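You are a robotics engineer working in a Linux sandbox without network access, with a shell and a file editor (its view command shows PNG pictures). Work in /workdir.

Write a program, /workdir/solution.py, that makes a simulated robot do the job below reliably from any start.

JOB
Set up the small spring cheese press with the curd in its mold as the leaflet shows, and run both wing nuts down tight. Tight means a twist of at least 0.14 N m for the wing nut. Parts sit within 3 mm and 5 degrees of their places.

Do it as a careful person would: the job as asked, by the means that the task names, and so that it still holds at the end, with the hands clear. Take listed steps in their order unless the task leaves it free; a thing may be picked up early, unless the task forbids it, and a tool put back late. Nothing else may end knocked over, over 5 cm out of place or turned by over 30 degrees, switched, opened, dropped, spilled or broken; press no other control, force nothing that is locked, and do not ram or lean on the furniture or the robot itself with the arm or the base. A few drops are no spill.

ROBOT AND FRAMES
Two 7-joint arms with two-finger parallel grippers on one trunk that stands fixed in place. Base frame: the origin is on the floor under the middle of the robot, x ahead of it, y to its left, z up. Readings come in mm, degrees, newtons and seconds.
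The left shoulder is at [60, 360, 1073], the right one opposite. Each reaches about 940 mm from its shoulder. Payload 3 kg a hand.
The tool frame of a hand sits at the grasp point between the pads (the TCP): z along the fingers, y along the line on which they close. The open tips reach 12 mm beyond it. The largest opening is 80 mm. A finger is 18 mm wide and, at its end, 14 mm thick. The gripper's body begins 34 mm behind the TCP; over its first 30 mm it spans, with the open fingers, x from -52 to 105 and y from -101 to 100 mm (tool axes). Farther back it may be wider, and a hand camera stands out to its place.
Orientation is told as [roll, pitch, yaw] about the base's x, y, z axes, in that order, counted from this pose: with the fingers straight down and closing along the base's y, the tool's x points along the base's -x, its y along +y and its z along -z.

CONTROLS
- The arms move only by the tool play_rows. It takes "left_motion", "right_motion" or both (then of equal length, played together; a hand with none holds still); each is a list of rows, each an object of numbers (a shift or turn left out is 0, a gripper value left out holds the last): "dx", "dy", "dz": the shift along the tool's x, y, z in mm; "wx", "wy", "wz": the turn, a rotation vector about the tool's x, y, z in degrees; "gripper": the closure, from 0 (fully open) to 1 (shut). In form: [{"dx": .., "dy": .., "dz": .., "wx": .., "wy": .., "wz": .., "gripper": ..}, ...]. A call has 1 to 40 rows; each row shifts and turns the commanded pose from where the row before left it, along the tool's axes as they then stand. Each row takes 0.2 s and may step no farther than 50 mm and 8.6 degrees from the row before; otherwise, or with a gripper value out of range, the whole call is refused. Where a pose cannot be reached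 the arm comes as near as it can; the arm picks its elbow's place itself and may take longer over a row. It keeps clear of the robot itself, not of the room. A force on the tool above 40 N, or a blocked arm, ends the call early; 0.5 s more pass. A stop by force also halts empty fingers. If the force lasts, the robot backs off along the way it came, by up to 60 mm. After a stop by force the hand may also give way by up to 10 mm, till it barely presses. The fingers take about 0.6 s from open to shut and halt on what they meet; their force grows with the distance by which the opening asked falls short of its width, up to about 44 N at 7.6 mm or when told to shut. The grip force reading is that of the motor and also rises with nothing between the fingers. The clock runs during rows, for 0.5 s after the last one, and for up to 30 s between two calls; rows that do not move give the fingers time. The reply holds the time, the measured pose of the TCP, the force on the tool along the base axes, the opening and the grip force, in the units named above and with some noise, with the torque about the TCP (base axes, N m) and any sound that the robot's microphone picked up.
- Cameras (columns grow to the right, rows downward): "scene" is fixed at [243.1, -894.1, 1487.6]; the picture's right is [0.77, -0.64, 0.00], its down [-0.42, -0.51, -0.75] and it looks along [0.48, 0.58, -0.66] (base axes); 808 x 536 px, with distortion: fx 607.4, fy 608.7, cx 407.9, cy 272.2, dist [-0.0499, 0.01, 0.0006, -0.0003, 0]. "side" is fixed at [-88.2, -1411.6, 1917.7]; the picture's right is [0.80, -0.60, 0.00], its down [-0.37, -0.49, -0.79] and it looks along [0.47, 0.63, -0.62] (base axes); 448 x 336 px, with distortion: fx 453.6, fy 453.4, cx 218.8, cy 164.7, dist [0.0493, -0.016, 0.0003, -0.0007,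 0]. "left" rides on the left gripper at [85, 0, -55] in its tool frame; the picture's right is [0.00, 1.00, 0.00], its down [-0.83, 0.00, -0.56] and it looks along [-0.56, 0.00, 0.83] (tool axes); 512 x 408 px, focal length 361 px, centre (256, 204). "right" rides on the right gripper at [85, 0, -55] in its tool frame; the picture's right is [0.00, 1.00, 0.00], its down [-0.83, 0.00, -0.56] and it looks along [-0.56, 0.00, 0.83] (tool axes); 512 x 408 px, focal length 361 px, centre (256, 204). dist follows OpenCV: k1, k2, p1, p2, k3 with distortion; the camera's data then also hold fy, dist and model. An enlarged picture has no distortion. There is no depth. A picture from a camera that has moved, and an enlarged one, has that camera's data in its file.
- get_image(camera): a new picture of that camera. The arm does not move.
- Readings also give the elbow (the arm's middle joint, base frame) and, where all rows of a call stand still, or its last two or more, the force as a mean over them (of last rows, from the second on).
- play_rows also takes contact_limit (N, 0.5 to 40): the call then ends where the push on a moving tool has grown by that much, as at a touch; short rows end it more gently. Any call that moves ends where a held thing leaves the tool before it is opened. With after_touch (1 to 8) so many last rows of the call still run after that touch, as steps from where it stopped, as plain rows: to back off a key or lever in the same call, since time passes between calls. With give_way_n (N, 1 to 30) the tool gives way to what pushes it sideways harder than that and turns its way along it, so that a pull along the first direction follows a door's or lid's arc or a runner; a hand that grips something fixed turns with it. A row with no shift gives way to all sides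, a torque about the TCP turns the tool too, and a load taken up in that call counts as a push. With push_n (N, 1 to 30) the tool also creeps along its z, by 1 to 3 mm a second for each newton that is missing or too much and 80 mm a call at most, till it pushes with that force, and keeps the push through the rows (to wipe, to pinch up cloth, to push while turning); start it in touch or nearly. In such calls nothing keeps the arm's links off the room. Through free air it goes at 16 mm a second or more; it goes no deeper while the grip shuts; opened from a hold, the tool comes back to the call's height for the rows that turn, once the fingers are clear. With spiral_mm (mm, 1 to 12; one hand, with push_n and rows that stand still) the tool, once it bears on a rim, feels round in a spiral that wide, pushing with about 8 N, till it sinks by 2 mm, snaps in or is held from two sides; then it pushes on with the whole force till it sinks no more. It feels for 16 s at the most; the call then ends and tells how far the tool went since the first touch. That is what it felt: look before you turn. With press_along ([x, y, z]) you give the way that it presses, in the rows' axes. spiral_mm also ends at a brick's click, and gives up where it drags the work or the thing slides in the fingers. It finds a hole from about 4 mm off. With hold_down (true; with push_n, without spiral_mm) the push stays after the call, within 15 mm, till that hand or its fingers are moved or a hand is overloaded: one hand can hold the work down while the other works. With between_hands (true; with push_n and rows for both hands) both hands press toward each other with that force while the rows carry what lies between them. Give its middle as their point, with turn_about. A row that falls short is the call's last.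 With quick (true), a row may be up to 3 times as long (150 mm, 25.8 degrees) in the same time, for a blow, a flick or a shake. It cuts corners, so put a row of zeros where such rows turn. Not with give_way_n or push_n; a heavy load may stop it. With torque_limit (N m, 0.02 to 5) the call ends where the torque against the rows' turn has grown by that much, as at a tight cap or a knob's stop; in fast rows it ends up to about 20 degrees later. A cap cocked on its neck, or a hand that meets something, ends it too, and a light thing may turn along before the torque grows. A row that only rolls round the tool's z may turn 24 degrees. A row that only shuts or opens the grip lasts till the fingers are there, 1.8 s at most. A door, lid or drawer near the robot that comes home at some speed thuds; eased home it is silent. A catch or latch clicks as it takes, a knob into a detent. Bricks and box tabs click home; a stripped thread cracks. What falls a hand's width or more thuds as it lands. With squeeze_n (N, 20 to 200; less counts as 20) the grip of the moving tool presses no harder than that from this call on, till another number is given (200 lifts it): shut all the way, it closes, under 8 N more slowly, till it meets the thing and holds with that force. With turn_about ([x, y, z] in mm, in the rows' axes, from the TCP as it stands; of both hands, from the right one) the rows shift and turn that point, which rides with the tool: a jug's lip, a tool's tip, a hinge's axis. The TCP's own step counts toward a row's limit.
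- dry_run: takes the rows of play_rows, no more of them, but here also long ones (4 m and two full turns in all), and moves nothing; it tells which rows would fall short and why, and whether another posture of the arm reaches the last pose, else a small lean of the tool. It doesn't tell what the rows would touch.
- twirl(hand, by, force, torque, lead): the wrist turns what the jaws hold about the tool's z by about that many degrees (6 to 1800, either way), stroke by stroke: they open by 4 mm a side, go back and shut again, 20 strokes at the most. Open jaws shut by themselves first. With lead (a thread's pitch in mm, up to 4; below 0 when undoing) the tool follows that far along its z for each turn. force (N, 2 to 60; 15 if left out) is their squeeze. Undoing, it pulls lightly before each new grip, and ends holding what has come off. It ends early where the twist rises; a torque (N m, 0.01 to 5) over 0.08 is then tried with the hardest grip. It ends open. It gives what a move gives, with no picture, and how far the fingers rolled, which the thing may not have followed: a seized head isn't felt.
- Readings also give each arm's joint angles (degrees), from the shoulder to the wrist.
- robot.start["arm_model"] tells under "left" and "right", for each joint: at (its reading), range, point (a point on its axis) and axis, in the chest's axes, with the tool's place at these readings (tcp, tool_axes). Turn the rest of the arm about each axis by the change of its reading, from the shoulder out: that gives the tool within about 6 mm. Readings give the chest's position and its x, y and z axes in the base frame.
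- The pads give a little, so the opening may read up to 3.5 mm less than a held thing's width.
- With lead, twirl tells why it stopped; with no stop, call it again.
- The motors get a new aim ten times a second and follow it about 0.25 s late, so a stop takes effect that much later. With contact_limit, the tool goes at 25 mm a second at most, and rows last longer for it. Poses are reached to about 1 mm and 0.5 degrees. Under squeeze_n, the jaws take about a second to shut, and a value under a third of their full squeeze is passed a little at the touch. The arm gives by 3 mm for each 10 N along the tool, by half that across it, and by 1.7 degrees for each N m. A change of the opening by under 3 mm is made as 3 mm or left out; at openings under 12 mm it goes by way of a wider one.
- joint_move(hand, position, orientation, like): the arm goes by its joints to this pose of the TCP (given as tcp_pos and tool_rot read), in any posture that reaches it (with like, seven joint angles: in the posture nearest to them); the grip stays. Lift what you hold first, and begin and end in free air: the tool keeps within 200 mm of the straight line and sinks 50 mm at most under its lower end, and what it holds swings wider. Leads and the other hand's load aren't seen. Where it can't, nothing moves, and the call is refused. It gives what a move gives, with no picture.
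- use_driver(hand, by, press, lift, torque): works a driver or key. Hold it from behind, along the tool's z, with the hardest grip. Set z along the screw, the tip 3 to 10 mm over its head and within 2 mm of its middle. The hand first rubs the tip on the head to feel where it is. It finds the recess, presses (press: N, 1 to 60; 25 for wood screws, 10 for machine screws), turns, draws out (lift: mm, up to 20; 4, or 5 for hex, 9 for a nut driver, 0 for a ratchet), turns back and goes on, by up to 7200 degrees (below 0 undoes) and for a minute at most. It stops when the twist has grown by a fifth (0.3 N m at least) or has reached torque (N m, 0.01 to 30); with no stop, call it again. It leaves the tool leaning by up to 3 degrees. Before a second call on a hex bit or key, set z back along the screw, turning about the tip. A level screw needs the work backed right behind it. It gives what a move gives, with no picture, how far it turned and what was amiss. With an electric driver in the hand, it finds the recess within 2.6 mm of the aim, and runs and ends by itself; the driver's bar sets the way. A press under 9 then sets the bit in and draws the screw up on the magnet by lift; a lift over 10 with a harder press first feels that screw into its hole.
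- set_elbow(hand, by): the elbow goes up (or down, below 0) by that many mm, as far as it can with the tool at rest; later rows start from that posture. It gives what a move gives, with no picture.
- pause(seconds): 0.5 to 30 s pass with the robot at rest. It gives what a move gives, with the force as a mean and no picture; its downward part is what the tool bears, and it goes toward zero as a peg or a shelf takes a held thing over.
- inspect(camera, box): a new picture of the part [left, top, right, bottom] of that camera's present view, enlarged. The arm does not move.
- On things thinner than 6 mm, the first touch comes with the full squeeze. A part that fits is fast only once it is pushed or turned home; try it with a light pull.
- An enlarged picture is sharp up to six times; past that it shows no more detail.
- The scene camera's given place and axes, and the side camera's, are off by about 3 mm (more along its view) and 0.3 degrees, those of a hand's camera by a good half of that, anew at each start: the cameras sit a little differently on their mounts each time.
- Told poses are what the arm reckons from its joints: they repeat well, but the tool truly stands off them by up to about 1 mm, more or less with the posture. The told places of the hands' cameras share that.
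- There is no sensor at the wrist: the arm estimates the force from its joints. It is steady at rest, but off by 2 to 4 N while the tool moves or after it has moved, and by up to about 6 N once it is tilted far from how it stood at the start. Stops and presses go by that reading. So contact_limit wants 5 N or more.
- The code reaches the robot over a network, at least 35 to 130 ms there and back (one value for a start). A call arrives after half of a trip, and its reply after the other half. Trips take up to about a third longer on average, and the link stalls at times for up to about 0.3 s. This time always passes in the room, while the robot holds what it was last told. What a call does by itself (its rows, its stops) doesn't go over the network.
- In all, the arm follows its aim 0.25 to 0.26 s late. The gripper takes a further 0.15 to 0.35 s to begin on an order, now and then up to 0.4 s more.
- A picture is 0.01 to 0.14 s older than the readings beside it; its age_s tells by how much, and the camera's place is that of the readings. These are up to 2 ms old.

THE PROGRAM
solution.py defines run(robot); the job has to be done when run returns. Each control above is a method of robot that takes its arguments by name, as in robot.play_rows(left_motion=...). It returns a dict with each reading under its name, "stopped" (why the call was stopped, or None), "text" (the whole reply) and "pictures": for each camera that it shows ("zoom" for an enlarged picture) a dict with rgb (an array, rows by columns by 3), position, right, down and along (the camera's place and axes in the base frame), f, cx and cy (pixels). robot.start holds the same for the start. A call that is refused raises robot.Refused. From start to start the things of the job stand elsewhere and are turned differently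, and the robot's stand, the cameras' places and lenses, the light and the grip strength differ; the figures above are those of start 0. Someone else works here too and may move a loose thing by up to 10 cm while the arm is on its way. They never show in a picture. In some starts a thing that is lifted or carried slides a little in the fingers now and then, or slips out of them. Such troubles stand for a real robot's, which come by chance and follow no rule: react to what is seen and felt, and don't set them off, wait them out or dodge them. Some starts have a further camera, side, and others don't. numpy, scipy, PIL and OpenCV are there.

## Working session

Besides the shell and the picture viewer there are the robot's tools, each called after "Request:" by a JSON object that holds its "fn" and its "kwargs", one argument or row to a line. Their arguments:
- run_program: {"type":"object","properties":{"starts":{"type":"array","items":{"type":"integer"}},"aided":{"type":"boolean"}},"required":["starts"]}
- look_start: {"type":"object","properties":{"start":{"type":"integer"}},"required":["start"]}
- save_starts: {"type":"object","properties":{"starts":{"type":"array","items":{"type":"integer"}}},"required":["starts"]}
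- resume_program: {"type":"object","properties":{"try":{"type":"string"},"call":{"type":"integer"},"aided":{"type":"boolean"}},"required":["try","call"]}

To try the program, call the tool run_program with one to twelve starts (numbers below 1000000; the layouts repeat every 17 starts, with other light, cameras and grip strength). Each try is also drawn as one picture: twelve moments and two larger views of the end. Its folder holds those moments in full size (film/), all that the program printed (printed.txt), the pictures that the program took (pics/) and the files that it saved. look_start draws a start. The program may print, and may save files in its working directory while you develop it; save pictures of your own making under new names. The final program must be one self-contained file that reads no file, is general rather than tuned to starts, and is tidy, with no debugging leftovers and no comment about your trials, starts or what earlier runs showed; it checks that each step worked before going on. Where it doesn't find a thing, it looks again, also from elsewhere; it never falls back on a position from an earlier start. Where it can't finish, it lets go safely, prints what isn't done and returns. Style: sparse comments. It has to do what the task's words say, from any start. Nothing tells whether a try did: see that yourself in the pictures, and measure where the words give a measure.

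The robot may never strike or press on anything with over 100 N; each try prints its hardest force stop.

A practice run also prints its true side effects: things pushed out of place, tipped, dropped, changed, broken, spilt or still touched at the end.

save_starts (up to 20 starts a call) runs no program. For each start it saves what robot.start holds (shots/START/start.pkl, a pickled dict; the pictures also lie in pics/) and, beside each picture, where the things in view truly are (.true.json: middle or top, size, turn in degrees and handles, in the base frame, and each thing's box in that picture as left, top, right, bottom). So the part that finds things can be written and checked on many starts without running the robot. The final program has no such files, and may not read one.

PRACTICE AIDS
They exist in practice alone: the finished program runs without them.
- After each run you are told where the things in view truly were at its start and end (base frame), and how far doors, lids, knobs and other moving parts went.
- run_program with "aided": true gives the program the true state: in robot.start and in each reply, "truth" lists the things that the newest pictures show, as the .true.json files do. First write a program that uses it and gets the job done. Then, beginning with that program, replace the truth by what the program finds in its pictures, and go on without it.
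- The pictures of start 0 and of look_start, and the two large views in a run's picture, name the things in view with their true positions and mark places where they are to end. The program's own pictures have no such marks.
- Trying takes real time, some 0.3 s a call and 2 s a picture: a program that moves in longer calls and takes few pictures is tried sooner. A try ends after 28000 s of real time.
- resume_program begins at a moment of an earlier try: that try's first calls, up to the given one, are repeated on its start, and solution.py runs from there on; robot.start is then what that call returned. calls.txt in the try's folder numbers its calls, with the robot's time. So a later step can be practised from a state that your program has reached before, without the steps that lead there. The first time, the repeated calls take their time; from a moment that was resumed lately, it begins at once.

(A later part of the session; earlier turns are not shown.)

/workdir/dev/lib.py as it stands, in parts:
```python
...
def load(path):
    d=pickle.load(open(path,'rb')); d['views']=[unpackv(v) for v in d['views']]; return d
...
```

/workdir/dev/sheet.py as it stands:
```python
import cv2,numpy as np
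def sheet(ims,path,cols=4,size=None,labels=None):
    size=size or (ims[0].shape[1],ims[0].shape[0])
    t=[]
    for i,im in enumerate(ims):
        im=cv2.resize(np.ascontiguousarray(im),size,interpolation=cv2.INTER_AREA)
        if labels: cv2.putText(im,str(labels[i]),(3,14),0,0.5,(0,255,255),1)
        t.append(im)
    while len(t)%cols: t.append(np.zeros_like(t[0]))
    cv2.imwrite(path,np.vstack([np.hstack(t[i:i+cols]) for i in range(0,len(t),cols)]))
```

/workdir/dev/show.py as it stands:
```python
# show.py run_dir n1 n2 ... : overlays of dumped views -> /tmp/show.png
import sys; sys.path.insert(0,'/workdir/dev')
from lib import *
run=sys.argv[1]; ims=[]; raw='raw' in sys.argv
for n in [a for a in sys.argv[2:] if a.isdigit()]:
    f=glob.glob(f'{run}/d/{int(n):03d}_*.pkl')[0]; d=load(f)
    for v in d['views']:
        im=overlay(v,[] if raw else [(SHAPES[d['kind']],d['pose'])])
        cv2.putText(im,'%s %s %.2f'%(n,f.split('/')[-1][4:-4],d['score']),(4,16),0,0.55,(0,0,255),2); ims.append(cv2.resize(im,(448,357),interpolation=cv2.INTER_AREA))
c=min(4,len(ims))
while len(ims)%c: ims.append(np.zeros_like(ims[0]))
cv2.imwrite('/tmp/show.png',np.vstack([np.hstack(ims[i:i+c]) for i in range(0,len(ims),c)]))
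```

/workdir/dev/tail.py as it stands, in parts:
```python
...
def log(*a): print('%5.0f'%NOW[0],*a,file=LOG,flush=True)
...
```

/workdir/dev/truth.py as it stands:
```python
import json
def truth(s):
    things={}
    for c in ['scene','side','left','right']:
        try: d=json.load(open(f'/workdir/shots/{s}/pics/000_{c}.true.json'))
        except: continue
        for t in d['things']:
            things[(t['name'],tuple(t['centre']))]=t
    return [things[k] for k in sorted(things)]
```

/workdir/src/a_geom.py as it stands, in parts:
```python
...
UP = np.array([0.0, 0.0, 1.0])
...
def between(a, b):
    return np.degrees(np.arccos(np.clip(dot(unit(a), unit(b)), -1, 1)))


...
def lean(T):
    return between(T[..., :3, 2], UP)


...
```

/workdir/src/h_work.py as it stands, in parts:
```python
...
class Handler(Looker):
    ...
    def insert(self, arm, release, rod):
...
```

```bash
cd /workdir; cat > dev/lg.sh <<'EOF'
# lg.sh run from to : compact log view by robot time
awk -v a=${2:-0} -v b=${3:-99999} '($1+0>=a && $1+0<=b && !/  have |elbow raised/)' runs/$1/log.txt | sed 's/  */ /g; s/\[ /[/g; s/ \]/]/g' | cut -c1-${4:-210}
EOF
sh dev/lg.sh 015_start0 90 520
```

```text
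 92 recognise #4 spring 0.50 [716.9 171.3 755.5] y0 l0.2 mid [716.9 171.2 769.5] moved [-0.2 -0.7 -4.1]
 92 table 744.8 real 96
 94 CHECKPOINT look time 93.7 real 97
 94 plan nut n0 none 0.0s
 109 recognise #5 nut 0.55 [704.4 -42.9 753.4] y-157 l80.1 mid [699.6 -33.9 755.2] moved [-0.9 -0.9 -0.8]
 109 plan nut n0 none 0.0s
 109 SHOVE nut ('left', '[707.8 -3.6 773.6] y-105 s0.0', '[696.1 -47. 773.6] y-105 s0.0') 0.2s
 116 grip 0.0 l [708.4 -4.1 818.5] y-105 s0.3 err [0.6 -0.5 -0.1] F [0.8, 0.3, 0.6] M -0.24 w 0.0 34.3 q [29, 53, 0, 74, 0, 52, -76] 
 121 lowered True -0.4 over the level F [-0.4 0.9 2.8]
 133 recognise #6 nut 0.58 [700.4 -54.9 753.3] y-154 l90.1 mid [695.9 -45.7 753.3] moved [6.6 26.9 -1.9]
 133 plan nut n0 none 0.0s
 133 SHOVE nut ('left', '[719.8 -21.8 771.8] y-135 s20.0', '[687.9 -53.6 771.8] y-135 s20.0') 0.2s
 138 grip 0.0 l [720.4 -21.5 817.] y-135 s20.1 err [0.6 0.3 0.2] F [0.2, -0.2, 0.0] M -0.23 w 0.0 34.5 q [30, 56, 4, 71, -29, 52, -84] 
 144 lowered True -0.2 over the level F [0. 0.5 -0.2]
 153 recognise #7 nut 0.52 [682.5 -76.2 753.4] y-124 l89.9 mid [673.9 -70.5 753.4] moved [6.3 3.5 0.1]
 153 plan nut n95 left grasp 3.2 [668.8 -67.1 760.5] y147 s41.9 open 52 -> stage 4.6 [672.9 9.3 776.2] y0 s32.0 fall 0.0 lean 16 2.4s
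 166 recognise #8 nut 0.62 [681.6 -75.8 753.9] y-124 l90.0 mid [673. -70.1 753.9] moved [-0.8 0.4 0.5]
 166 plan nut n95 left grasp 2.7 [668. -66.8 760.5] y146 s42.0 open 52 -> stage 4.6 [673.4 9.3 776.1] y0 s32.0 fall 0.0 lean 16 1.3s
 170 confirm moved [0.03 0.12 -0.19]
 171 grip 52.5 l [667.7 -66.6 806.9] y146 s42.2 err [-0.3 0.2 -0.4] F [1.4, -0.8, 2.0] M -0.44 w 52.5 0.0 q [38, 50, -6, 103, -10, -16, -165] 
 177 lowered True -0.1 over the level F [1.5 0.4 1.9]
 178 STOP l [668.6 -65.8 760.1] y146 s42.2 err [0.2 0.9 -0.6] F [-0.3, -1.0, 2.6] M -0.35 w 0.0 34.0 q [39, 57, -7, 98, -11, -18, -164] ['stops so far: 1, the hardest at 40 N', 'stopped in row 1 (left hand): th
 178 grip 0.0 l [668.6 -65.8 760.1] y146 s42.2 err [0. 0. 0.] F [-0.3, -1.0, 2.6] M -0.35 w 0.0 34.0 q [39, 57, -7, 98, -11, -18, -164] ['stops so far: 1, the hardest at 40 N', 'stopped in row 1 (left hand): th
 180 grip 52.5 l [668.1 -66.3 760.3] y146 s42.2 err [-0.5 -0.5 0.2] F [0.0, -0.5, 2.9] M -0.43 w 52.5 0.0 q [39, 57, -7, 99, -11, -18, -164] ['stops so far: 1, the hardest at 40 N']
 180 TROUBLE the jaws did not close on the nut as they should
 183 plan nut n95 left grasp 3.0 [668. -66.7 760.5] y146 s41.9 open 52 -> stage 4.7 [678.1 274.1 765.] y-90 s32.0 fall 0.0 lean 16 1.6s
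 192 recognise #10 nut 0.01 [664.1 -81.4 752.6] y150 l89.0 mid [669.3 -72.5 752.8] moved [-3.8 -2.5 -0.9]
 192 TROUBLE the nut is not where it was
 194 SEARCH nut [673.07 -70. 753.74]
 222 recognise #11 nut 0.51 [721.3 -51.2 759.7] y115 l125.0 mid [728.9 -47.6 753.8] moved [0.8 -0.3 0.9]
 222 plan nut n0 none 0.0s
 227 recognise #12 nut 0.51 [721.6 -51.1 759.8] y115 l124.8 mid [729.3 -47.4 753.9] moved [0.4 0.2 0.1]
 227 plan nut n0 none 0.0s
 227 SHOVE nut ('left', '[749.4 -27.3 771.8] y-135 s20.0', '[717.6 -59.1 771.8] y-135 s20.0') 0.2s
 242 grip 0.0 l [748.1 -27.2 815.2] y-135 s19.8 err [-1.3 0.1 -1.6] F [0.7, -1.1, 0.1] M -0.06 w 0.0 34.0 q [28, 63, 7, 58, -31, 58, -86] ['stops so far: 1, the hardest at 40 N']
 248 lowered True 0.4 over the level F [1.8 0.7 0.6]
 260 recognise #13 nut 0.61 [706.7 -72.5 753.3] y124 l89.6 mid [715.3 -66.8 753.4] moved [14.3 8.9 -0.5]
 260 plan nut n30 right grasp 2.2 [713.1 -69.1 758.9] y-56 s8.0 open 28 -> stage 2.1 [680.3 7. 770.1] y60 s8.0 fall 0.6 lean 90 1.3s
 274 recognise #14 nut 0.50 [707.3 -71.6 754.7] y124 l90.2 mid [715.8 -65.8 754.7] moved [0.5 1. 1.3]
 274 plan nut n26 right grasp 1.9 [713.6 -68.1 759.6] y-56 s8.0 open 28 -> stage 2.9 [680.2 6.8 769.5] y60 s12.0 fall 0.9 lean 90 1.2s
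 278 confirm moved [0.03 -0.1 -0.16]
 279 grip 28.4 r [713.8 -68.3 807.3] y-56 s7.6 err [0.2 -0.2 -0.8] F [-1.8, 1.6, 0.0] M 0.18 w 28.3 0.1 q [15, 50, 9, 82, 0, 49, 77] ['stops so far: 1, the hardest at 40 N']
 285 lowered True -0.1 over the level F [-1.5 0.5 1.3]
 291 grip 0.0 r [713.8 -67.7 759.4] y-56 s8.0 err [0.5 0.1 -0.5] F [-1.4, 0.6, 0.1] M -0.1 w 13.3 44.0 q [15, 56, 8, 79, 0, 46, 76] ['stops so far: 1, the hardest at 40 N']
 292 feel #16 nut 0.64 (gain 3.8 / 3.5) shift [-0.11 0.13 0.21] turn [1.7 0.1 0.1] w 13.3
 292 plan nut n1 right grasp 0.0 [713.8 -67.7 783.7] y-56 s8.0 open 0 -> stage 2.7 [680.3 6.7 769.6] y60 s8.0 fall 1.2 lean 92 0.5s
 299 feel #17 nut 0.63 (gain 3.7 / 3.3) shift [-0.83 0.06 0.61] turn [0.6 -0.2 -0.1] w 13.3
 303 lowered True 0.4 over the level F [-1.5 0. -1.]
 304 grip 22.3 r [679.9 6.1 771.6] y60 s8.0 err [0.1 0. 0.4] F [-1.7, 0.0, -2.6] M 0.13 w 22.1 0.0 q [21, 51, 10, 88, -5, 33, -28] ['stops so far: 1, the hardest at 40 N']
 310 recognise #18 nut 0.62 [684.2 0.9 766.5] y-127 l90.1 mid [676. 7.2 766.5] moved [-1.5 -2.7 0.3]
 310 plan nut n26 right grasp 3.4 [670.8 11.2 771.3] y143 s50.1 open 52 -> stage 3.5 [659. -294. 764.3] y105 s28.0 fall 0.0 lean 12 0.6s
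 320 recognise #19 nut 0.59 [684.2 1.6 765.7] y-128 l89.7 mid [676. 7.9 765.8] moved [0. 0.7 -0.7]
 320 plan nut n26 right grasp 3.1 [670.9 11.8 771.3] y142 s49.7 open 52 -> stage 3.5 [659.1 -294.6 764.4] y105 s28.0 fall 0.0 lean 12 0.6s
 324 confirm moved [-0.1 0.11 0.15]
 325 grip 52.5 r [671. 12.1 819.1] y143 s49.7 err [0.2 0.3 -0.2] F [-2.2, -1.4, 1.2] M 0.27 w 52.5 0.0 q [48, 48, -10, 89, -59, 48, -56] ['stops so far: 1, the hardest at 40 N']
 329 lowered True 1.0 over the level F [-0.6 -2.1 4.4]
 330 grip 0.0 r [671. 11.8 772.5] y143 s49.9 err [0.2 -0.1 0.5] F [-0.4, -2.1, 4.2] M 0.25 w 0.0 33.9 q [48, 54, -10, 86, -60, 47, -53] ['stops so far: 1, the hardest at 40 N']
 332 grip 52.5 r [670.9 12.4 772.5] y143 s50.0 err [0.1 0.5 0.5] F [-0.5, -2.1, 4.3] M 0.24 w 52.5 0.1 q [48, 54, -10, 86, -60, 47, -53] ['stops so far: 1, the hardest at 40 N']
 332 TROUBLE the jaws did not close on the nut as they should
 335 plan nut n26 right grasp 2.1 [670.8 11.9 771.3] y142 s49.9 open 52 -> stage 3.7 [678.1 -294.6 764.4] y90 s28.0 fall 0.0 lean 12 0.7s
 342 recognise #21 nut 0.00 [670.9 5.2 755.1] y147 l1.5 mid [671.2 5.2 765.4] moved [-4.7 -2.8 -0.5]
 342 TROUBLE the nut is not where it was
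 344 SEARCH nut [675.94 7.97 765.91]
 378 recognise #22 nut 0.07 [711.7 -26.4 765.6] y-1 l87.7 mid [711.5 -36.7 766.] moved [19.8 21.4 12.3]
 432 recognise #23 nut 0.58 [600.9 -78.7 754.5] y-163 l90.1 mid [598. -68.8 754.5] moved [0.8 0.8 -0.7]
 432 plan nut n117 right grasp 2.5 [596.1 -62.5 760.2] y107 s50.1 open 52 -> stage 2.3 [679.2 -274.8 764.5] y105 s28.0 fall 0.0 lean 12 0.8s
 440 recognise #24 nut 0.62 [600.7 -78.5 754.2] y-164 l89.7 mid [597.8 -68.6 754.2] moved [-0.2 0.2 -0.3]
 440 plan nut n117 right grasp 2.3 [595.9 -62.3 760.2] y106 s49.7 open 52 -> stage 2.3 [679.2 -275. 764.5] y105 s28.0 fall 0.0 lean 12 0.8s
 444 confirm moved [-0.08 0.05 0.08]
 445 grip 52.5 r [594.7 -62.8 807.3] y106 s49.8 err [-1.2 -0.5 -0.3] F [-1.2, -1.5, -0.2] M 0.23 w 52.5 0.0 q [41, 46, 0, 93, -46, 73, -37] ['stops so far: 1, the hardest at 40 N']
 449 lowered True 0.2 over the level F [-0.2 0.4 1.3]
 451 grip 0.0 r [596.4 -62.5 760.5] y106 s49.5 err [-0.3 -1. -0.6] F [-0.5, 0.0, 0.6] M 0.1 w 36.4 43.9 q [41, 52, 0, 90, -46, 70, -36] ['stops so far: 1, the hardest at 40 N']
 452 STOP r [595.5 -62.2 786.] y106 s49.7 err [-1.2 -0.7 -0.1] F [0.7, -1.2, -1.1] M 0.04 w 0.0 33.7 q [41, 48, 0, 91, -46, 72, -37] ['stops so far: 1, the hardest at 40 N', 'stopped in row 3 (right hand): the 
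 452 TROUBLE stopped in row 3 (right hand): the held thing left the tool; the commanded pose is now the measured one
 453 feel #26 nut 0.57 (gain 0.6 / 2.0) shift [1.86 0.01 -6.39] turn [-0.1 1.2 -0.2] w 0.0
 453 plan nut n1 right grasp 0.0 [595.6 -62.4 785.7] y107 s49.7 open 0 -> stage 3.2 [658. -230.8 759.7] y60 s28.0 fall 0.7 lean 14 0.6s
 460 feel #27 nut 0.68 (gain 2.8 / 3.3) shift [-0.21 0.01 -0.24] turn [0.2 -1.5 -0.2] w 0.0
 463 lowered True 0.5 over the level F [-1.6 -0.1 4.1]
 464 grip 9.0 r [658.4 -231.8 760.6] y60 s26.4 err [0.3 -1. 0.5] F [-1.2, 0.1, 5.5] M 0.04 w 9.9 0.2 q [-11, 41, 24, 118, 39, 8, -93] ['stops so far: 1, the hardest at 40 N']
 471 recognise #28 nut 0.01 [644.1 -234.5 746.4] y165 l14.1 mid [645.1 -232.2 756.4] moved [-13.1 -0.7 -1.9]
 471 TROUBLE the nut is not where it was
 473 SEARCH nut [658.12 -231.5 758.27]
 504 recognise #29 nut 0.49 [597.1 -79.4 746.9] y24 l1.1 mid [597. -79.2 757.2] moved [0.8 0.5 -0.1]
 504 plan base n52 right grasp 1.9 [817.7 -130.9 893.9] y-6 s28.0 open 22 -> final 0.5 [662.4 -114.4 893.9] y60 s28.0 fall 0.0 lean 0 0.0s
 513 recognise #30 base 0.55 [811.5 -206. 744.8] y-97 l0.0 mid [811.5 -206. 824.] moved [0.9 -0.4 -0.]
 513 plan base n52 right grasp 1.1 [802.2 -280.4 894.2] y-7 s12.0 open 22 -> final 1.1 [792.7 -188.8 894.2] y60 s12.0 fall 0.0 lean 0 0.0s
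 517 grip 22.0 r [801.3 -280.1 948.9] y-7 s11.9 err [-1. 0.3 0.6] F [-2.4, -0.5, 0.5] M 0.08 w 21.6 0.0 q [9, 36, -3, 87, -1, 44, 14] ['stops so far: 1, the hardest at 40 N']
```

```bash
cd /workdir; python3 dev/show.py runs/015_start0 9 16 20 25 26 27 raw; sh dev/lg.sh 015_start2 90 330 190 | grep -v "grip [1-9]"
```

```text
 96 recognise #4 spring 0.46 [630. 196.6 743.9] y0 l0.2 mid [629.9 196.6 757.9] moved [0.2 -0.9 0.9]
 96 table 745.3 real 106
 98 CHECKPOINT look time 97.6 real 107
 98 plan nut n100 right grasp 1.3 [670.4 -78.9 760.6] y176 s22.2 open 52 -> stage 4.5 [736.8 -288.1 764.6] y120 s48.0 fall 0.0 lean 20 0.6s
 112 recognise #5 nut 0.58 [655.9 -77.6 754.1] y86 l89.2 mid [666.2 -78.3 754.3] moved [0.4 0.3 -0.3]
 112 plan nut n102 right grasp 0.4 [670.7 -78.6 760.6] y176 s21.2 open 52 -> stage 4.5 [736.7 -288. 764.6] y120 s48.0 fall 0.0 lean 20 0.7s
 117 confirm moved [0.1 -0.01 0.23]
 124 lowered True 0.7 over the level F [-1.4 -1.6 -1.6]
 126 grip 0.0 r [670.6 -78.4 761.5] y176 s21.1 err [-0.3 0.9 0.6] F [-1.5, -1.6, -1.5] M 0.07 w 37.8 36.3 q [20, 57, 3, 73, 7, 68, -157] 
 127 feel #7 nut 0.76 (gain 7.1 / 6.7) shift [0.15 -0.05 -0.3] turn [-0.1 -1.2 -0.6] w 37.8
 127 plan nut n1 right grasp 0.0 [670.8 -79.4 786.3] y176 s21.1 open 0 -> stage 4.7 [736.4 -287.6 764.5] y120 s48.0 fall 0.0 lean 21 0.6s
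 135 feel #8 nut 0.65 (gain 5.8 / 5.5) shift [0.25 0.02 -0.17] turn [-0.3 1.5 -0.] w 37.8
 138 lowered True 0.8 over the level F [-0.6 4.6 2.8]
 146 recognise #9 nut 0.56 [736.6 -287.4 746.4] y30 l1.3 mid [736.6 -287.1 756.7] moved [-2.8 4. -2.3]
 146 plan base n30 right grasp 0.7 [789.8 -117.9 894.8] y87 s0.0 open 22 -> final 0.0 [648.9 -216.8 894.8] y180 s0.0 fall 0.0 lean 0 0.0s
 153 recognise #10 base 0.64 [865.2 -121.8 745.3] y-3 l0.0 mid [865.2 -121.8 824.6] moved [0.5 0.3 0.]
 153 plan base n30 right grasp 0.4 [790.3 -117.7 894.8] y87 s0.0 open 22 -> final 0.0 [648.9 -216.8 894.8] y180 s0.0 fall 0.0 lean 0 0.0s
 163 lowered True -0.5 over the level F [-0.8 0.5 -0.9]
 164 grip 0.0 r [790. -118.5 894.] y87 s0.0 err [0.1 -0.7 -0.9] F [-2.6, 1.1, -1.3] M 0.07 w 7.5 37.4 q [10, 53, 13, 64, -11, 63, -63] 
 165 plan base n1 right grasp 0.0 [789.7 -118.5 902.8] y87 s0.4 open 0 -> final 0.1 [649.7 -216.8 894.] y-180 s0.0 fall 0.0 lean 0 0.0s
 174 lowered True 0.9 over the level F [-0.4 -0.8 -4.1]
 182 recognise #11 base 0.60 [652.5 -142.3 745.3] y87 l0.0 mid [652.5 -142.3 824.6] moved [3.6 -0.6 -1.2]
 183 CHECKPOINT base time 183.2 real 185
 183 == dish
 183 plan dish n70 left grasp 0.3 [807. 147. 784.4] y-45 s4.6 open 16 -> final 0.0 [605.6 -139.7 785.3] y-93 s4.0 fall 0.0 lean 0 0.0s
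 195 recognise #12 dish 0.58 [840.5 180.5 758.8] y-0 l0.4 mid [840.5 180.6 769.8] moved [0.1 1. -0.5]
 195 plan dish n70 left grasp 0.0 [806.9 147.8 782.9] y-45 s4.3 open 16 -> final 0.0 [605.6 -139.7 785.3] y-93 s4.0 fall 0.0 lean 0 0.0s
 197 confirm moved [-0.01 -0.09 -0.07]
 202 lowered True 0.2 over the level F [-0.6 0.3 0.5]
 203 grip 0.0 l [807.1 147.3 783.] y-45 s4.2 err [0.2 -0.4 -0.4] F [-0.4, 0.0, 0.7] M 0.01 w 2.7 36.9 q [8, 63, 11, 63, -10, 50, -25] 
 204 feel #14 dish 0.44 (gain 2.6 / 3.0) shift [0.09 -0.85 1.36] turn [0.8 0.5 -0.1] w 2.7
 204 plan dish n1 left grasp 0.0 [806.4 147.1 808.2] y-45 s4.3 open 0 -> final 0.0 [606.2 -140. 786.2] y-93 s4.5 fall 0.0 lean 0 0.0s
 212 guide #15 base 0.34 [653. -143.5 745.6] y87 l0.5 moved [0.46 -1.25 0.28]
 212 plan dish n1 left grasp 0.0 [553.3 -122. 1036.4] y-92 s4.7 open 0 -> final 0.0 [606.7 -141.2 786.5] y-93 s4.5 fall 0.0 lean 0 0.0s
 215 feel #16 dish 0.44 (gain 3.0 / 2.7) shift [-0.62 -0.3 0.95] turn [-0.7 -1.9 0.] w 2.7
 219 lowered True 0.5 over the level F [0.1 0.7 1.1]
 227 recognise #17 dish 0.58 [653. -141.9 762.9] y-48 l0.3 mid [653. -141.8 773.9] moved [0. 1.7 1.3]
 227 seated True dish [0. 1.64 1.33] lean 0.3
 228 CHECKPOINT dish time 228.3 real 231
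 228 == mold
 228 plan mold n56 left grasp 0.2 [790.6 50.6 809.8] y-75 s12.0 open 72 -> final 0.1 [652.7 -141.3 814.6] y-63 s12.0 fall 0.0 lean 0 0.0s
 234 recognise #18 mold 0.48 [790.9 50.5 758.2] y0 l0.7 mid [790.8 50.8 788.2] moved [0.1 0.8 -0.7]
 234 plan mold n56 left grasp 0.1 [790.6 51.7 809.1] y-75 s12.7 open 72 -> final 0.1 [652.7 -141.3 814.6] y-63 s12.0 fall 0.0 lean 0 0.0s
 236 confirm moved [0.01 -0.01 0.09]
 242 lowered True -0.5 over the level F [-0.8 0.8 1.4]
 244 grip 0.0 l [790.6 51.8 808.6] y-75 s12.8 err [-0. -0.6 -0.7] F [-0.8, 0.8, 1.4] M -0.02 w 57.9 37.0 q [15, 61, 9, 63, 3, 47, -57] 
 245 feel #20 mold 0.62 (gain 5.2 / 4.9) shift [0.47 0.17 0.09] turn [-0. -0.1 0.] w 57.9
 245 plan mold n1 left grasp 0.0 [790.9 51.4 833.8] y-75 s12.9 open 0 -> final 0.6 [652.8 -141.7 814.1] y-63 s12.0 fall 0.0 lean 0 0.0s
 250 guide #21 dish 0.60 [652.8 -142. 763.] y-48 l0.3 moved [-0.2 -0.13 0.05]
 250 plan mold n1 left grasp 0.0 [588.4 -169.4 913.8] y-63 s11.9 open 0 -> final 0.6 [652.6 -141.9 814.2] y-63 s12.0 fall 0.0 lean 0 0.0s
 253 feel #22 mold 0.55 (gain 4.3 / 4.0) shift [-0.04 0.04 0.31] turn [-0.1 0. 0.] w 57.9
 259 lowered True 0.5 over the level F [-0.8 0.5 -0.2]
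 260 lowered True 2.2 over the level F [-1.8 1.7 5.2]
 269 recognise #23 mold 0.37 [653.5 -143.3 766.4] y12 l0.8 mid [653.2 -143. 796.4] moved [0.4 -1. 2.7]
 269 seated False mold [0.72 -1.31 2.73] lean 0.8
 269 TROUBLE the mold does not sit right
 271 plan mold n19 left grasp 0.1 [652.9 -142.6 817.4] y-48 s4.8 open 72 -> final 0.0 [652.7 -141.9 814.7] y-48 s4.0 fall 0.0 lean 0 0.0s
 277 recognise #24 mold 0.38 [653.5 -144.3 766.4] y12 l0.7 mid [653.3 -144. 796.4] moved [0. -0.9 -0.]
 277 plan mold n18 right grasp 0.3 [653.1 -143.8 817.4] y-48 s0.7 open 72 -> final 0.0 [652.8 -142. 814.7] y132 s0.0 fall 0.0 lean 0 0.0s
 291 recognise #25 mold 0.37 [653. -144.1 767.1] y12 l0.2 mid [653. -144. 797.1] moved [-0.3 -0.1 0.7]
 291 plan mold n18 right grasp 0.2 [653. -144. 818.1] y-48 s0.2 open 72 -> final 0.0 [652.8 -142. 814.7] y132 s0.0 fall 0.0 lean 0 0.0s
 294 confirm moved [0.07 0.02 0.03]
 300 lowered True -0.2 over the level F [-0.3 0.5 -1.]
 301 grip 0.0 r [653.4 -144.5 818.] y-48 s0.5 err [0.4 -0.6 -0.1] F [-0.2, 0.7, -0.9] M 0.2 w 59.1 37.3 q [12, 35, 8, 108, -8, 36, 73] 
 302 feel #27 mold 0.54 (gain 4.1 / 3.8) shift [0.67 0.05 0.4] turn [0.1 -0.4 0.] w 59.1
 302 plan mold n1 right grasp 0.0 [653.3 -144.5 843.3] y-48 s0.6 open 0 -> final 0.1 [654. -141. 815.] y42 s0.3 fall 0.0 lean 0 0.0s
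 310 guide #28 dish 0.54 [652.9 -144.3 763.7] y-48 l0.2 moved [0.13 -2.32 0.7]
 310 plan mold n1 right grasp 0.0 [718.5 -177.1 912.8] y42 s0.6 open 0 -> final 0.1 [654.1 -143.3 815.7] y42 s0.3 fall 0.0 lean 0 0.0s
 314 feel #29 mold 0.51 (gain 3.8 / 3.4) shift [-0.16 0.02 0.06] turn [-0.1 -0. -0.] w 59.1
 318 lowered True 0.4 over the level F [0.9 -0.1 -0.9]
 319 lowered True 2.5 over the level F [-0.5 0.2 4.7]
 329 recognise #30 mold 0.37 [653.7 -144.5 767.1] y102 l0.1 mid [653.7 -144.5 797.1] moved [0.8 -0.1 2.7]
 329 seated False mold [0.75 -0.11 2.69] lean 0.1
 329 TROUBLE the mold does not sit right
```

View /tmp/show.png

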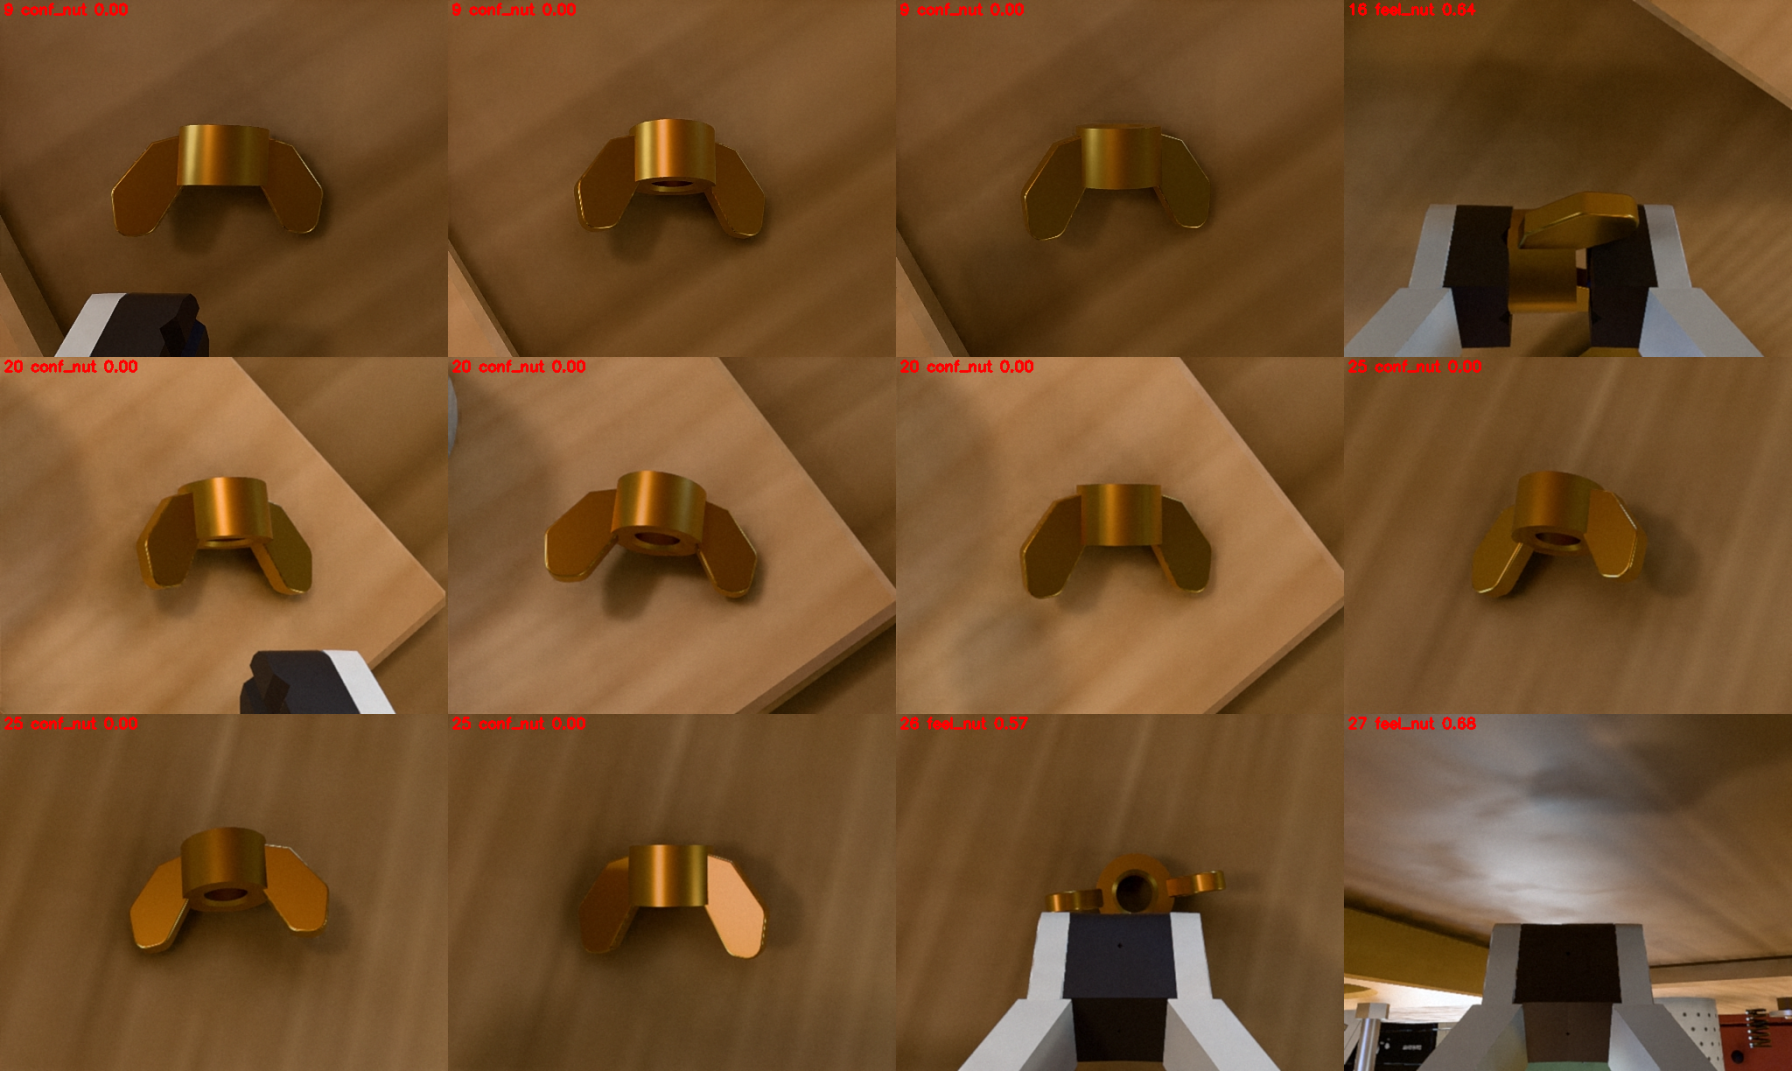

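```bash
cd /workdir; cat > /tmp/a.py <<'EOF'
import sys; sys.path.insert(0,'/workdir/dev')
from lib import *
for r in ('015_start0','015_start2','015_start14'):
  for f in sorted(glob.glob(f'runs/{r}/d/*_nut.pkl')):
    d=pickle.load(open(f,'rb')); T=d['pose']
    if d['score']>0.3: print(f.split('/')[-1][:8],'l%.0f r%.0f'%(lean(T),90-between(T[:3,0],UP)),end=' | ')
  print()
EOF
python3 /tmp/a.py;  sh dev/lg.sh 015_start14 90 560 170 | grep -v "grip [1-9]" | cut -c1-170 | head -60; tail -12 runs/015_start14/log.txt | cut -c1-200
```

```text
001_rec_ l90 r-0 | 002_rec_ l80 r-26 | 005_rec_ l80 r-26 | 006_rec_ l90 r-18 | 007_rec_ l90 r-19 | 008_rec_ l90 r-19 | 011_rec_ l125 r0 | 012_rec_ l125 r0 | 013_rec_ l90 r19 | 014_rec_ l90 r19 | 016_feel l92 r19 | 017_feel l92 r3 | 018_rec_ l90 r-18 | 019_rec_ l90 r-19 | 023_rec_ l90 r19 | 024_rec_ l90 r19 | 026_feel l91 r20 | 027_feel l12 r4 | 029_rec_ l1 r-0 | 
001_rec_ l90 r-1 | 002_rec_ l90 r-0 | 005_rec_ l89 r0 | 007_feel l90 r0 | 008_feel l20 r-1 | 009_rec_ l1 r-1 | 
001_rec_ l91 r-19 | 002_rec_ l0 r0 | 005_rec_ l90 r-19 | 007_feel l91 r-18 | 008_feel l92 r-19 | 009_rec_ l91 r-18 | 
 91 recognise #4 spring 0.47 [631. 260.4 743.4] y-0 l0.2 mid [631. 260.4 757.4] moved [-0. -0.5 -4.2]
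 91 table 744.8 real 104
 92 CHECKPOINT look time 92.2 real 105
 92 plan nut n40 left grasp 1.2 [697.5 50.2 771.] y-1 s13.4 open 52 -> stage 2.4 [701.1 210.3 770.5] y15 s8.0 fall 0.0 lean 96 1.5s
 99 recognise #5 nut 0.59 [686.2 51.3 765.] y89 l90.4 mid [696.5 51.1 764.9] moved [0.6 0.9 -1.]
 99 plan nut n38 left grasp 1.2 [698. 51.1 771.] y-1 s13.6 open 52 -> stage 2.2 [700.6 210.7 771.2] y30 s12.0 fall 0.0 lean 92 1.3s
 103 confirm moved [-0.04 0.03 0.11]
 110 lowered True -0.0 over the level F [-0.4 -0.6 1.8]
 112 grip 0.0 l [698.4 51.8 771.2] y-1 s13.4 err [0.9 -0.5 -0.2] F [-0.4, -0.6, 1.8] M 0.11 w 36.5 26.2 q [19, 48, 6, 95, -24, 25, 43] 
 113 feel #7 nut 0.66 (gain 5.9 / 5.5) shift [-0.1 -0.04 -0.06] turn [-0.7 0.7 0.5] w 36.5
 113 plan nut n1 left grasp 0.0 [697.7 52. 795.9] y-1 s13.4 open 0 -> stage 2.2 [700.8 210.9 771.2] y30 s12.0 fall 0.0 lean 92 0.6s
 116 feel #8 nut 0.71 (gain 6.5 / 6.2) shift [-0.02 0.04 0.03] turn [0.2 -0.2 -0.6] w 36.5
 122 lowered True -0.1 over the level F [-1.2 0.7 1.5]
 128 recognise #9 nut 0.64 [689.7 205.1 764.7] y121 l90.9 mid [698.6 210.3 764.6] moved [-0.4 0.2 -0.5]
 128 plan base n58 right grasp 0.5 [727.5 -161.6 894.3] y-69 s4.0 open 22 -> final 0.0 [669.3 -185.2 894.3] y-0 s4.0 fall 0.0 lean 0 0.0s
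 139 recognise #10 base 0.62 [797.5 -135.7 744.8] y-159 l0.0 mid [797.5 -135.7 824.] moved [-0.1 -0.7 0.]
 139 plan base n58 right grasp 0.2 [727.4 -162.4 894.2] y-69 s8.0 open 22 -> final 0.1 [669.5 -185.2 894.2] y-0 s8.0 fall 0.0 lean 0 0.0s
 148 lowered True -0.2 over the level F [0.6 0.7 -0.2]
 149 grip 0.0 r [727.4 -162.6 893.9] y-69 s7.8 err [-0.1 -0.2 -0.3] F [0.0, 0.3, 0.0] M 0.57 w 7.5 25.7 q [13, 37, 2, 90, 7, 53, 79] 
 150 plan base n1 right grasp 0.0 [727.1 -162.2 902.7] y-69 s7.8 open 0 -> final 0.1 [668.6 -35.2 893.9] y180 s7.8 fall 0.0 lean 0 0.0s
 167 STOP r [668.8 -34.7 903.2] y-180 s7.9 err [0.3 -0.6 15.8] F [1.3, 0.8, -3.2] M 0.14 w 7.5 26.1 q [13, 33, 16, 99, -19, 42, -139] ["stopped in row 2 (right hand): the
 167 lowered False 9.3 over the level F [1.3 0.8 -3.2]
 169 TROUBLE the hand fell short of its aim
 173 CHECKPOINT base time 173.2 real 188
 173 == dish
 173 plan dish n11 left grasp 3.0 [888.2 154.7 782.3] y-167 s42.9 open 16 -> final 3.1 [664.8 -62.7 795.1] y-180 s44.0 fall 0.0 lean 0 0.0s
 188 recognise #11 dish 0.47 [902. 111.9 754.5] y118 l8.7 mid [903.6 111.8 765.3] moved [-0.7 0.1 1.]
 188 plan dish n13 left grasp 2.0 [889.4 156.2 781.1] y-167 s43.7 open 16 -> final 2.4 [652.2 -65.8 794.4] y-165 s52.0 fall 0.0 lean 0 0.0s
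 190 confirm moved [0.26 0.31 -0.01]
 198 lowered True 0.2 over the level F [1.5 -0.2 1.8]
 200 grip 0.0 l [889.6 157.3 781.6] y-167 s43.4 err [-0.3 0.7 1.2] F [1.0, 1.3, 1.4] M -0.02 w 3.2 26.2 q [13, 71, 0, 57, -58, 22, -103] 
 201 feel #13 dish 0.45 (gain 0.2 / 2.4) shift [-3.8 -0.52 -3.01] turn [-0.8 -3.8 -1.] w 3.2
 201 plan dish n1 left grasp 0.0 [889.7 156.6 805.9] y-167 s43.3 open 0 -> final 2.7 [656. -65.6 796.9] y-165 s55.5 fall 0.0 lean 0 0.0s
 208 guide #14 base 0.07 [674.2 -104.1 753.5] y92 l0.3 moved [4.5 5.59 -0.56]
 208 TROUBLE the base is not where it was
 208 feel #15 dish 0.53 (gain 3.4 / 3.2) shift [-0.69 -0.22 0.33] turn [-0.8 0.8 -1.1] w 3.2
 209 SEARCH base [669.6 -109.69 833.32]
 232 plan dish n1 left grasp 0.0 [448.8 448.7 1080.9] y0 s0.4 open 0 -> final 2.7 [674.8 -61.3 789.4] y-166 s54.7 fall 0.0 lean 0 0.0s
 249 guide #16 base 0.34 [689.3 -103. 749.4] y105 l2.7 moved [1.31 1.84 4.59]
 249 plan dish n1 left grasp 0.0 [595.1 -236.3 962.2] y-166 s54.7 open 0 -> final 2.7 [676.1 -59.4 794.] y-166 s54.7 fall 0.0 lean 0 0.0s
 253 feel #17 dish 0.55 (gain 3.7 / 3.4) shift [0.29 -0.17 -0.31] turn [-0.1 -0.5 -0.1] w 3.2
 256 lowered True 1.6 over the level F [0.3 0.8 2.8]
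 264 recognise #18 dish 0.10 [678.8 -92.5 764.7] y120 l4.5 mid [679.1 -91.7 775.7] moved [-10.2 11.4 -0.7]
 264 TROUBLE the dish is not where it was
 266 SEARCH dish [689.28 -103.03 776.36]
 298 recognise #19 dish 0.06 [836.5 -329.4 759.7] y-120 l13.9 mid [834.1 -328.3 770.4] moved [3.2 -4.5 -2.1]
 303 recognise #20 dish 0.07 [688.5 -412. 767.7] y122 l12.3 mid [689.9 -410.1 778.4] moved [-0.6 -6.6 0.9]
 308 recognise #21 dish 0.10 [689.2 -315.9 740.1] y-1 l6.0 mid [688.2 -316.5 751.1] moved [6.9 11.1 -1.8]
 313 recognise #22 dish 0.06 [682.5 -465.5 758.2] y2 l9.2 mid [684. -466.4 769.] moved [-0. -1. 0.5]
 370 recognise #23 dish 0.07 [596.4 64.6 754.8] y119 l17.1 mid [599.4 65.7 765.3] moved [-3.3 -0.5 -11.5]
 377 recognise #24 dish 0.07 [680.6 -318.8 745.3] y1 l7.5 mid [681.9 -318.2 756.2] moved [-0.1 -0.6 -0.8]
 386 recognise #25 dish 0.09 [700.1 240.8 738.2] y-0 l0.9 mid [700.1 240.9 749.2] moved [2.1 1.8 -5.4]
 395 recognise #26 dish 0.09 [688.2 -380.4 766.2] y60 l3.1 mid [688.7 -380.6 777.2] moved [2.3 -0.8 19.7]
 448 recognise #27 dish 0.11 [699. 240.1 737.8] y0 l6.7 mid [700.2 240.7 748.7] moved [3.1 -0.1 -8.8]
 457 recognise #28 dish 0.12 [691.1 -336.9 745.1] y1 l17.6 mid [688.7 -334.5 755.5] moved [9.2 -7.9 1.1]
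 461 recognise #29 dish 0.12 [687.7 -388. 741.4] y0 l6.5 mid [687.2 -386.9 752.3] moved [2.1 -7.2 -4.]
 465 recognise #30 dish 0.08 [691.9 -484.4 749.2] y1 l19.1 mid [688.7 -482.8 759.6] moved [1.7 -4.6 4.8]
 519 recognise #31 dish 0.07 [687.6 -403.5 768.2] y-55 l12.9 mid [688.1 -406. 778.9] moved [-4.8 2.3 1.2]
 526 recognise #32 dish 0.07 [601.8 67.4 743.1] y0 l5.5 mid [602.8 66.9 754.] moved [-0.3 0.5 -15.9]
 533 recognise #33 dish 0.09 [685.7 -317.5 743.9] y0 l3.5 mid [685.2 -317.1 754.9] moved [1.1 1. -2.3]
    self.search(thing.kind, thing.middle)
    ~~~~~~~~~~~^^^^^^^^^^^^^^^^^^^^^^^^^^
  File "solution.py", line 1675, in <lambda>
    new=lambda *a,**k:f(old,*a,**k)
                      ~^^^^^^^^^^^^
  File "solution.py", line 1711, in _
    log('SEARCH',kind,near); return old(w,kind,near)
                                    ~~~^^^^^^^^^^^^^
  File "solution.py", line 1380, in search
    raise Trouble(f'no {kind} is to be found')
<run_path>.Trouble: no dish is to be found
```

```bash
cd /workdir; sh dev/lg.sh 015_start0 517 900 170 | grep -v "grip [1-9][0-9]\.[05]" | grep -v plan | head -70
```

```text
 523 lowered True 0.3 over the level F [-2.3 2.2 1.3]
 524 grip 0.0 r [802.5 -280.4 894.4] y-7 s12.2 err [-0.2 0.8 0.9] F [-3.5, 4.1, 2.1] M 0.1 w 7.5 44.0 q [9, 40, -3, 88, -1, 38, 14] ['stops so far: 1, the hardest at 40 N
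 535 lowered True 0.8 over the level F [-1.2 0.3 -2.8]
 542 recognise #31 base 0.61 [728.5 -152. 744.8] y-30 l0.0 mid [728.5 -152. 824.] moved [0.5 -1. -0.9]
 544 CHECKPOINT base time 544.0 real 520
 544 == dish
 554 recognise #32 dish 0.56 [857.6 161.8 758.3] y60 l0.1 mid [857.6 161.9 769.3] moved [-0.5 1.3 -1.6]
 558 confirm moved [0.03 -0.19 -0.06]
 565 lowered True 0.4 over the level F [2.7 0. 1.6]
 566 grip 0.0 l [843.3 116.9 782.5] y-15 s15.7 err [1.1 2.1 -0.4] F [2.0, -0.3, 2.4] M -0.38 w 2.9 43.8 q [23, 67, -9, 59, 12, 38, -3] ['stops so far: 1, the hardest at 4
 567 feel #34 dish 0.43 (gain 2.5 / 3.1) shift [-0.65 -0.17 0.87] turn [-0.6 0. 0.2] w 2.9
 570 STOP l [784.6 30.3 946.6] y-33 s13.5 err [193.4 277.9 156.1] F [-0.4, 1.2, 0.0] M -0.18 w 0.0 29.9 q [28, 46, -5, 71, 7, 49, -11] ['heard: thud', 'stops so far: 1, t
 570 TROUBLE stopped in row 9 (left hand): the held thing left the tool; the commanded pose is now the measured one
 570 feel #35 dish 0.20 (gain -0.3 / 0.0) shift [7.59 0.07 3.42] turn [-0.5 16. 0.2] w 0.0
 573 SEARCH dish [812.01 68.61 766.91]
 593 recognise #36 dish 0.56 [833.7 117.5 758.3] y-0 l0.1 mid [833.7 117.5 769.3] moved [0.9 1.2 -1.1]
 597 confirm moved [-0.08 -0. -0.01]
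 603 lowered True -0.1 over the level F [1.3 1.9 0.5]
 604 grip 0.0 l [788.7 130.4 782.2] y-105 s8.0 err [-0.3 0.7 -0.1] F [1.3, 1.5, 0.4] M -0.13 w 3.6 43.8 q [10, 62, 8, 64, 1, 53, -91] ['stops so far: 1, the hardest at 40
 605 feel #38 dish 0.42 (gain 2.4 / 2.7) shift [-1.82 0.06 2.8] turn [-0.5 -1.1 0.1] w 3.6
 611 feel #39 dish 0.43 (gain 2.8 / 2.5) shift [-0.15 0.16 -0.03] turn [-0.4 -0.3 0.] w 3.6
 614 lowered True 0.1 over the level F [0.1 -0.3 -0.3]
 615 grip 12.6 l [591.3 -246.1 776.2] y-90 s11.6 err [0.3 0.4 -0.4] F [0.6, -0.2, 1.2] M -0.22 w 12.7 0.1 q [41, 68, 10, 55, -1, 48, -44] ['stops so far: 1, the hardest a
 621 recognise #40 dish 0.50 [636.4 -247.4 746.5] y0 l0.2 mid [636.4 -247.4 757.5] moved [-1.9 3.1 -3.]
 634 recognise #41 dish 0.52 [635.8 -248.1 747.9] y-0 l0.1 mid [635.9 -248.1 758.9] moved [-0.6 -0.7 1.4]
 637 confirm moved [-0.01 -0.04 -0.19]
 644 lowered True 0.4 over the level F [-1.8 0.2 2.1]
 645 grip 0.0 r [623.3 -293.6 772.2] y-15 s0.1 err [-0.7 -0.6 0.3] F [-1.9, 0.3, 2.5] M 0.19 w 3.6 44.3 q [-6, 34, 11, 121, -15, 25, 32] ['stops so far: 1, the hardest at
 646 feel #43 dish 0.39 (gain 2.1 / 2.4) shift [-0.78 0.39 2.08] turn [-0.3 -2. -0.] w 3.6
 656 guide #44 base 0.30 [728.1 -151.9 745.7] y-30 l0.5 moved [-0.33 0.08 0.98]
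 660 feel #45 dish 0.42 (gain 2.8 / 2.4) shift [-0.13 -0.1 0.53] turn [-1. 0.6 -0.] w 3.6
 664 lowered True 1.2 over the level F [-1.5 0.4 3.3]
 665 grip 12.6 r [752.5 -112. 789.9] y150 s1.8 err [0.5 -0.7 -1.] F [-1.2, 0.5, 1.9] M 0.12 w 12.5 0.0 q [7, 55, 16, 78, -18, 47, -120] ['stops so far: 1, the hardest at 
 673 recognise #46 dish 0.57 [730.3 -151.6 763.4] y165 l0.2 mid [730.3 -151.6 774.4] moved [2.2 0.2 1.6]
 673 seated True dish [2.18 0.27 1.64] lean 0.2
 674 CHECKPOINT dish time 674.0 real 666
 674 == mold
 681 recognise #47 mold 0.48 [745.5 53.8 759.4] y-0 l0.2 mid [745.4 53.7 789.4] moved [-0.5 -1.2 0.8]
 684 confirm moved [-0.03 -0.02 -0.08]
 689 lowered True 0.6 over the level F [-1.2 0.7 0.1]
 690 grip 0.0 r [745.8 53.2 810.8] y60 s12.3 err [0.7 0.1 1.6] F [-1.1, 0.7, 0.4] M 0.15 w 58.8 44.2 q [24, 61, 8, 64, 0, 44, -31] ['stops so far: 1, the hardest at 40 N'
 692 STOP r [745.5 53.2 835.5] y60 s12.3 err [0.4 0.1 1.3] F [-2.4, 1.6, 0.4] M 0.01 w 48.9 0.1 q [24, 58, 8, 65, 0, 45, -31] ['stops so far: 1, the hardest at 40 N', 'st
 692 TROUBLE stopped in row 3 (right hand): the held thing left the tool; the commanded pose is now the measured one
 693 feel #49 mold 0.22 (gain -1.2 / -0.0) shift [4.15 -0.01 -2.13] turn [3.6 15.2 -1.3] w 48.9
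 696 SEARCH mold [745.5 53.51 785.92]
 729 recognise #50 mold 0.45 [754.6 47.3 759.2] y-0 l0.3 mid [754.5 47.2 789.2] moved [0.4 0.5 1.2]
 731 confirm moved [0. -0. -0.02]
 737 lowered True -0.0 over the level F [-1.6 0.5 1.9]
 739 grip 0.0 r [754.1 46.7 810.] y45 s12.4 err [-0.6 0. 0.2] F [-1.5, 0.5, 1.9] M 0.2 w 58.0 44.0 q [25, 61, 6, 64, -4, 42, -13] ['stops so far: 1, the hardest at 40 N']
 740 feel #52 mold 0.62 (gain 5.0 / 4.7) shift [0.25 -0.12 -0.17] turn [0. -0.7 -0.] w 58.0
 746 guide #53 dish 0.53 [728.2 -151.5 764.1] y165 l0.0 moved [-2.09 0.09 0.71]
 748 feel #54 mold 0.47 (gain 3.3 / 2.9) shift [-0.23 -0.03 0.52] turn [0. 0.4 -0.] w 58.0
 754 lowered True 0.0 over the level F [-0.4 -0.8 -1.2]
 756 lowered True 2.3 over the level F [-0.7 -0.9 4.]
 764 recognise #55 mold 0.32 [730.7 -151.4 766.7] y-45 l1.4 mid [730. -151.3 796.7] moved [1.8 0.3 2.2]
 764 seated True mold [2.52 0.17 2.21] lean 1.4
 766 CHECKPOINT mold time 765.8 real 755
 766 == curd
 772 recognise #56 curd 0.40 [838.4 -384.9 756.9] y-0 l0.8 mid [838.2 -384.8 777.9] moved [-1.3 -0. -0.5]
 774 confirm moved [-0.04 -0.09 0.02]
 780 lowered True 0.1 over the level F [-0.9 0.6 -0.6]
 781 grip 47.9 r [837.9 -384.4 797.1] y-0 s4.5 err [0. 0. -0.2] F [-0.5, 0.2, -1.4] M 0.05 w 48.1 0.7 q [1, 60, -5, 65, 6, 49, -4] ['stops so far: 1, the hardest at 40 N'
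 783 feel #58 curd 0.23 (gain -0.3 / 0.1) shift [-8.11 0.07 -5.74] turn [0. -12.3 0.] w 48.1
 783 TROUBLE the curd does not show in the hand
 784 feel #59 curd 0.24 (gain -0.1 / 0.2) shift [-8.54 0.01 -5.43] turn [-1. -10. -0.] w 48.1
 786 SEARCH curd [838.37 -384.7 778.61]
 802 recognise #60 curd 0.57 [838.2 -384.2 757.6] y-0 l0.6 mid [838.4 -384.3 778.6] moved [0.7 0.3 0.7]
 805 confirm moved [0.13 0.02 -0.04]
 812 lowered True 0.1 over the level F [-0.7 1.8 1.4]
 813 grip 47.9 r [838.6 -384.5 797.9] y165 s0.9 err [-0.5 -0.2 0.9] F [-0.9, 1.6, 1.2] M 0.02 w 48.1 0.1 q [-12, 67, 19, 54, -20, 61, -159] ['stops so far: 1, the hardest
```

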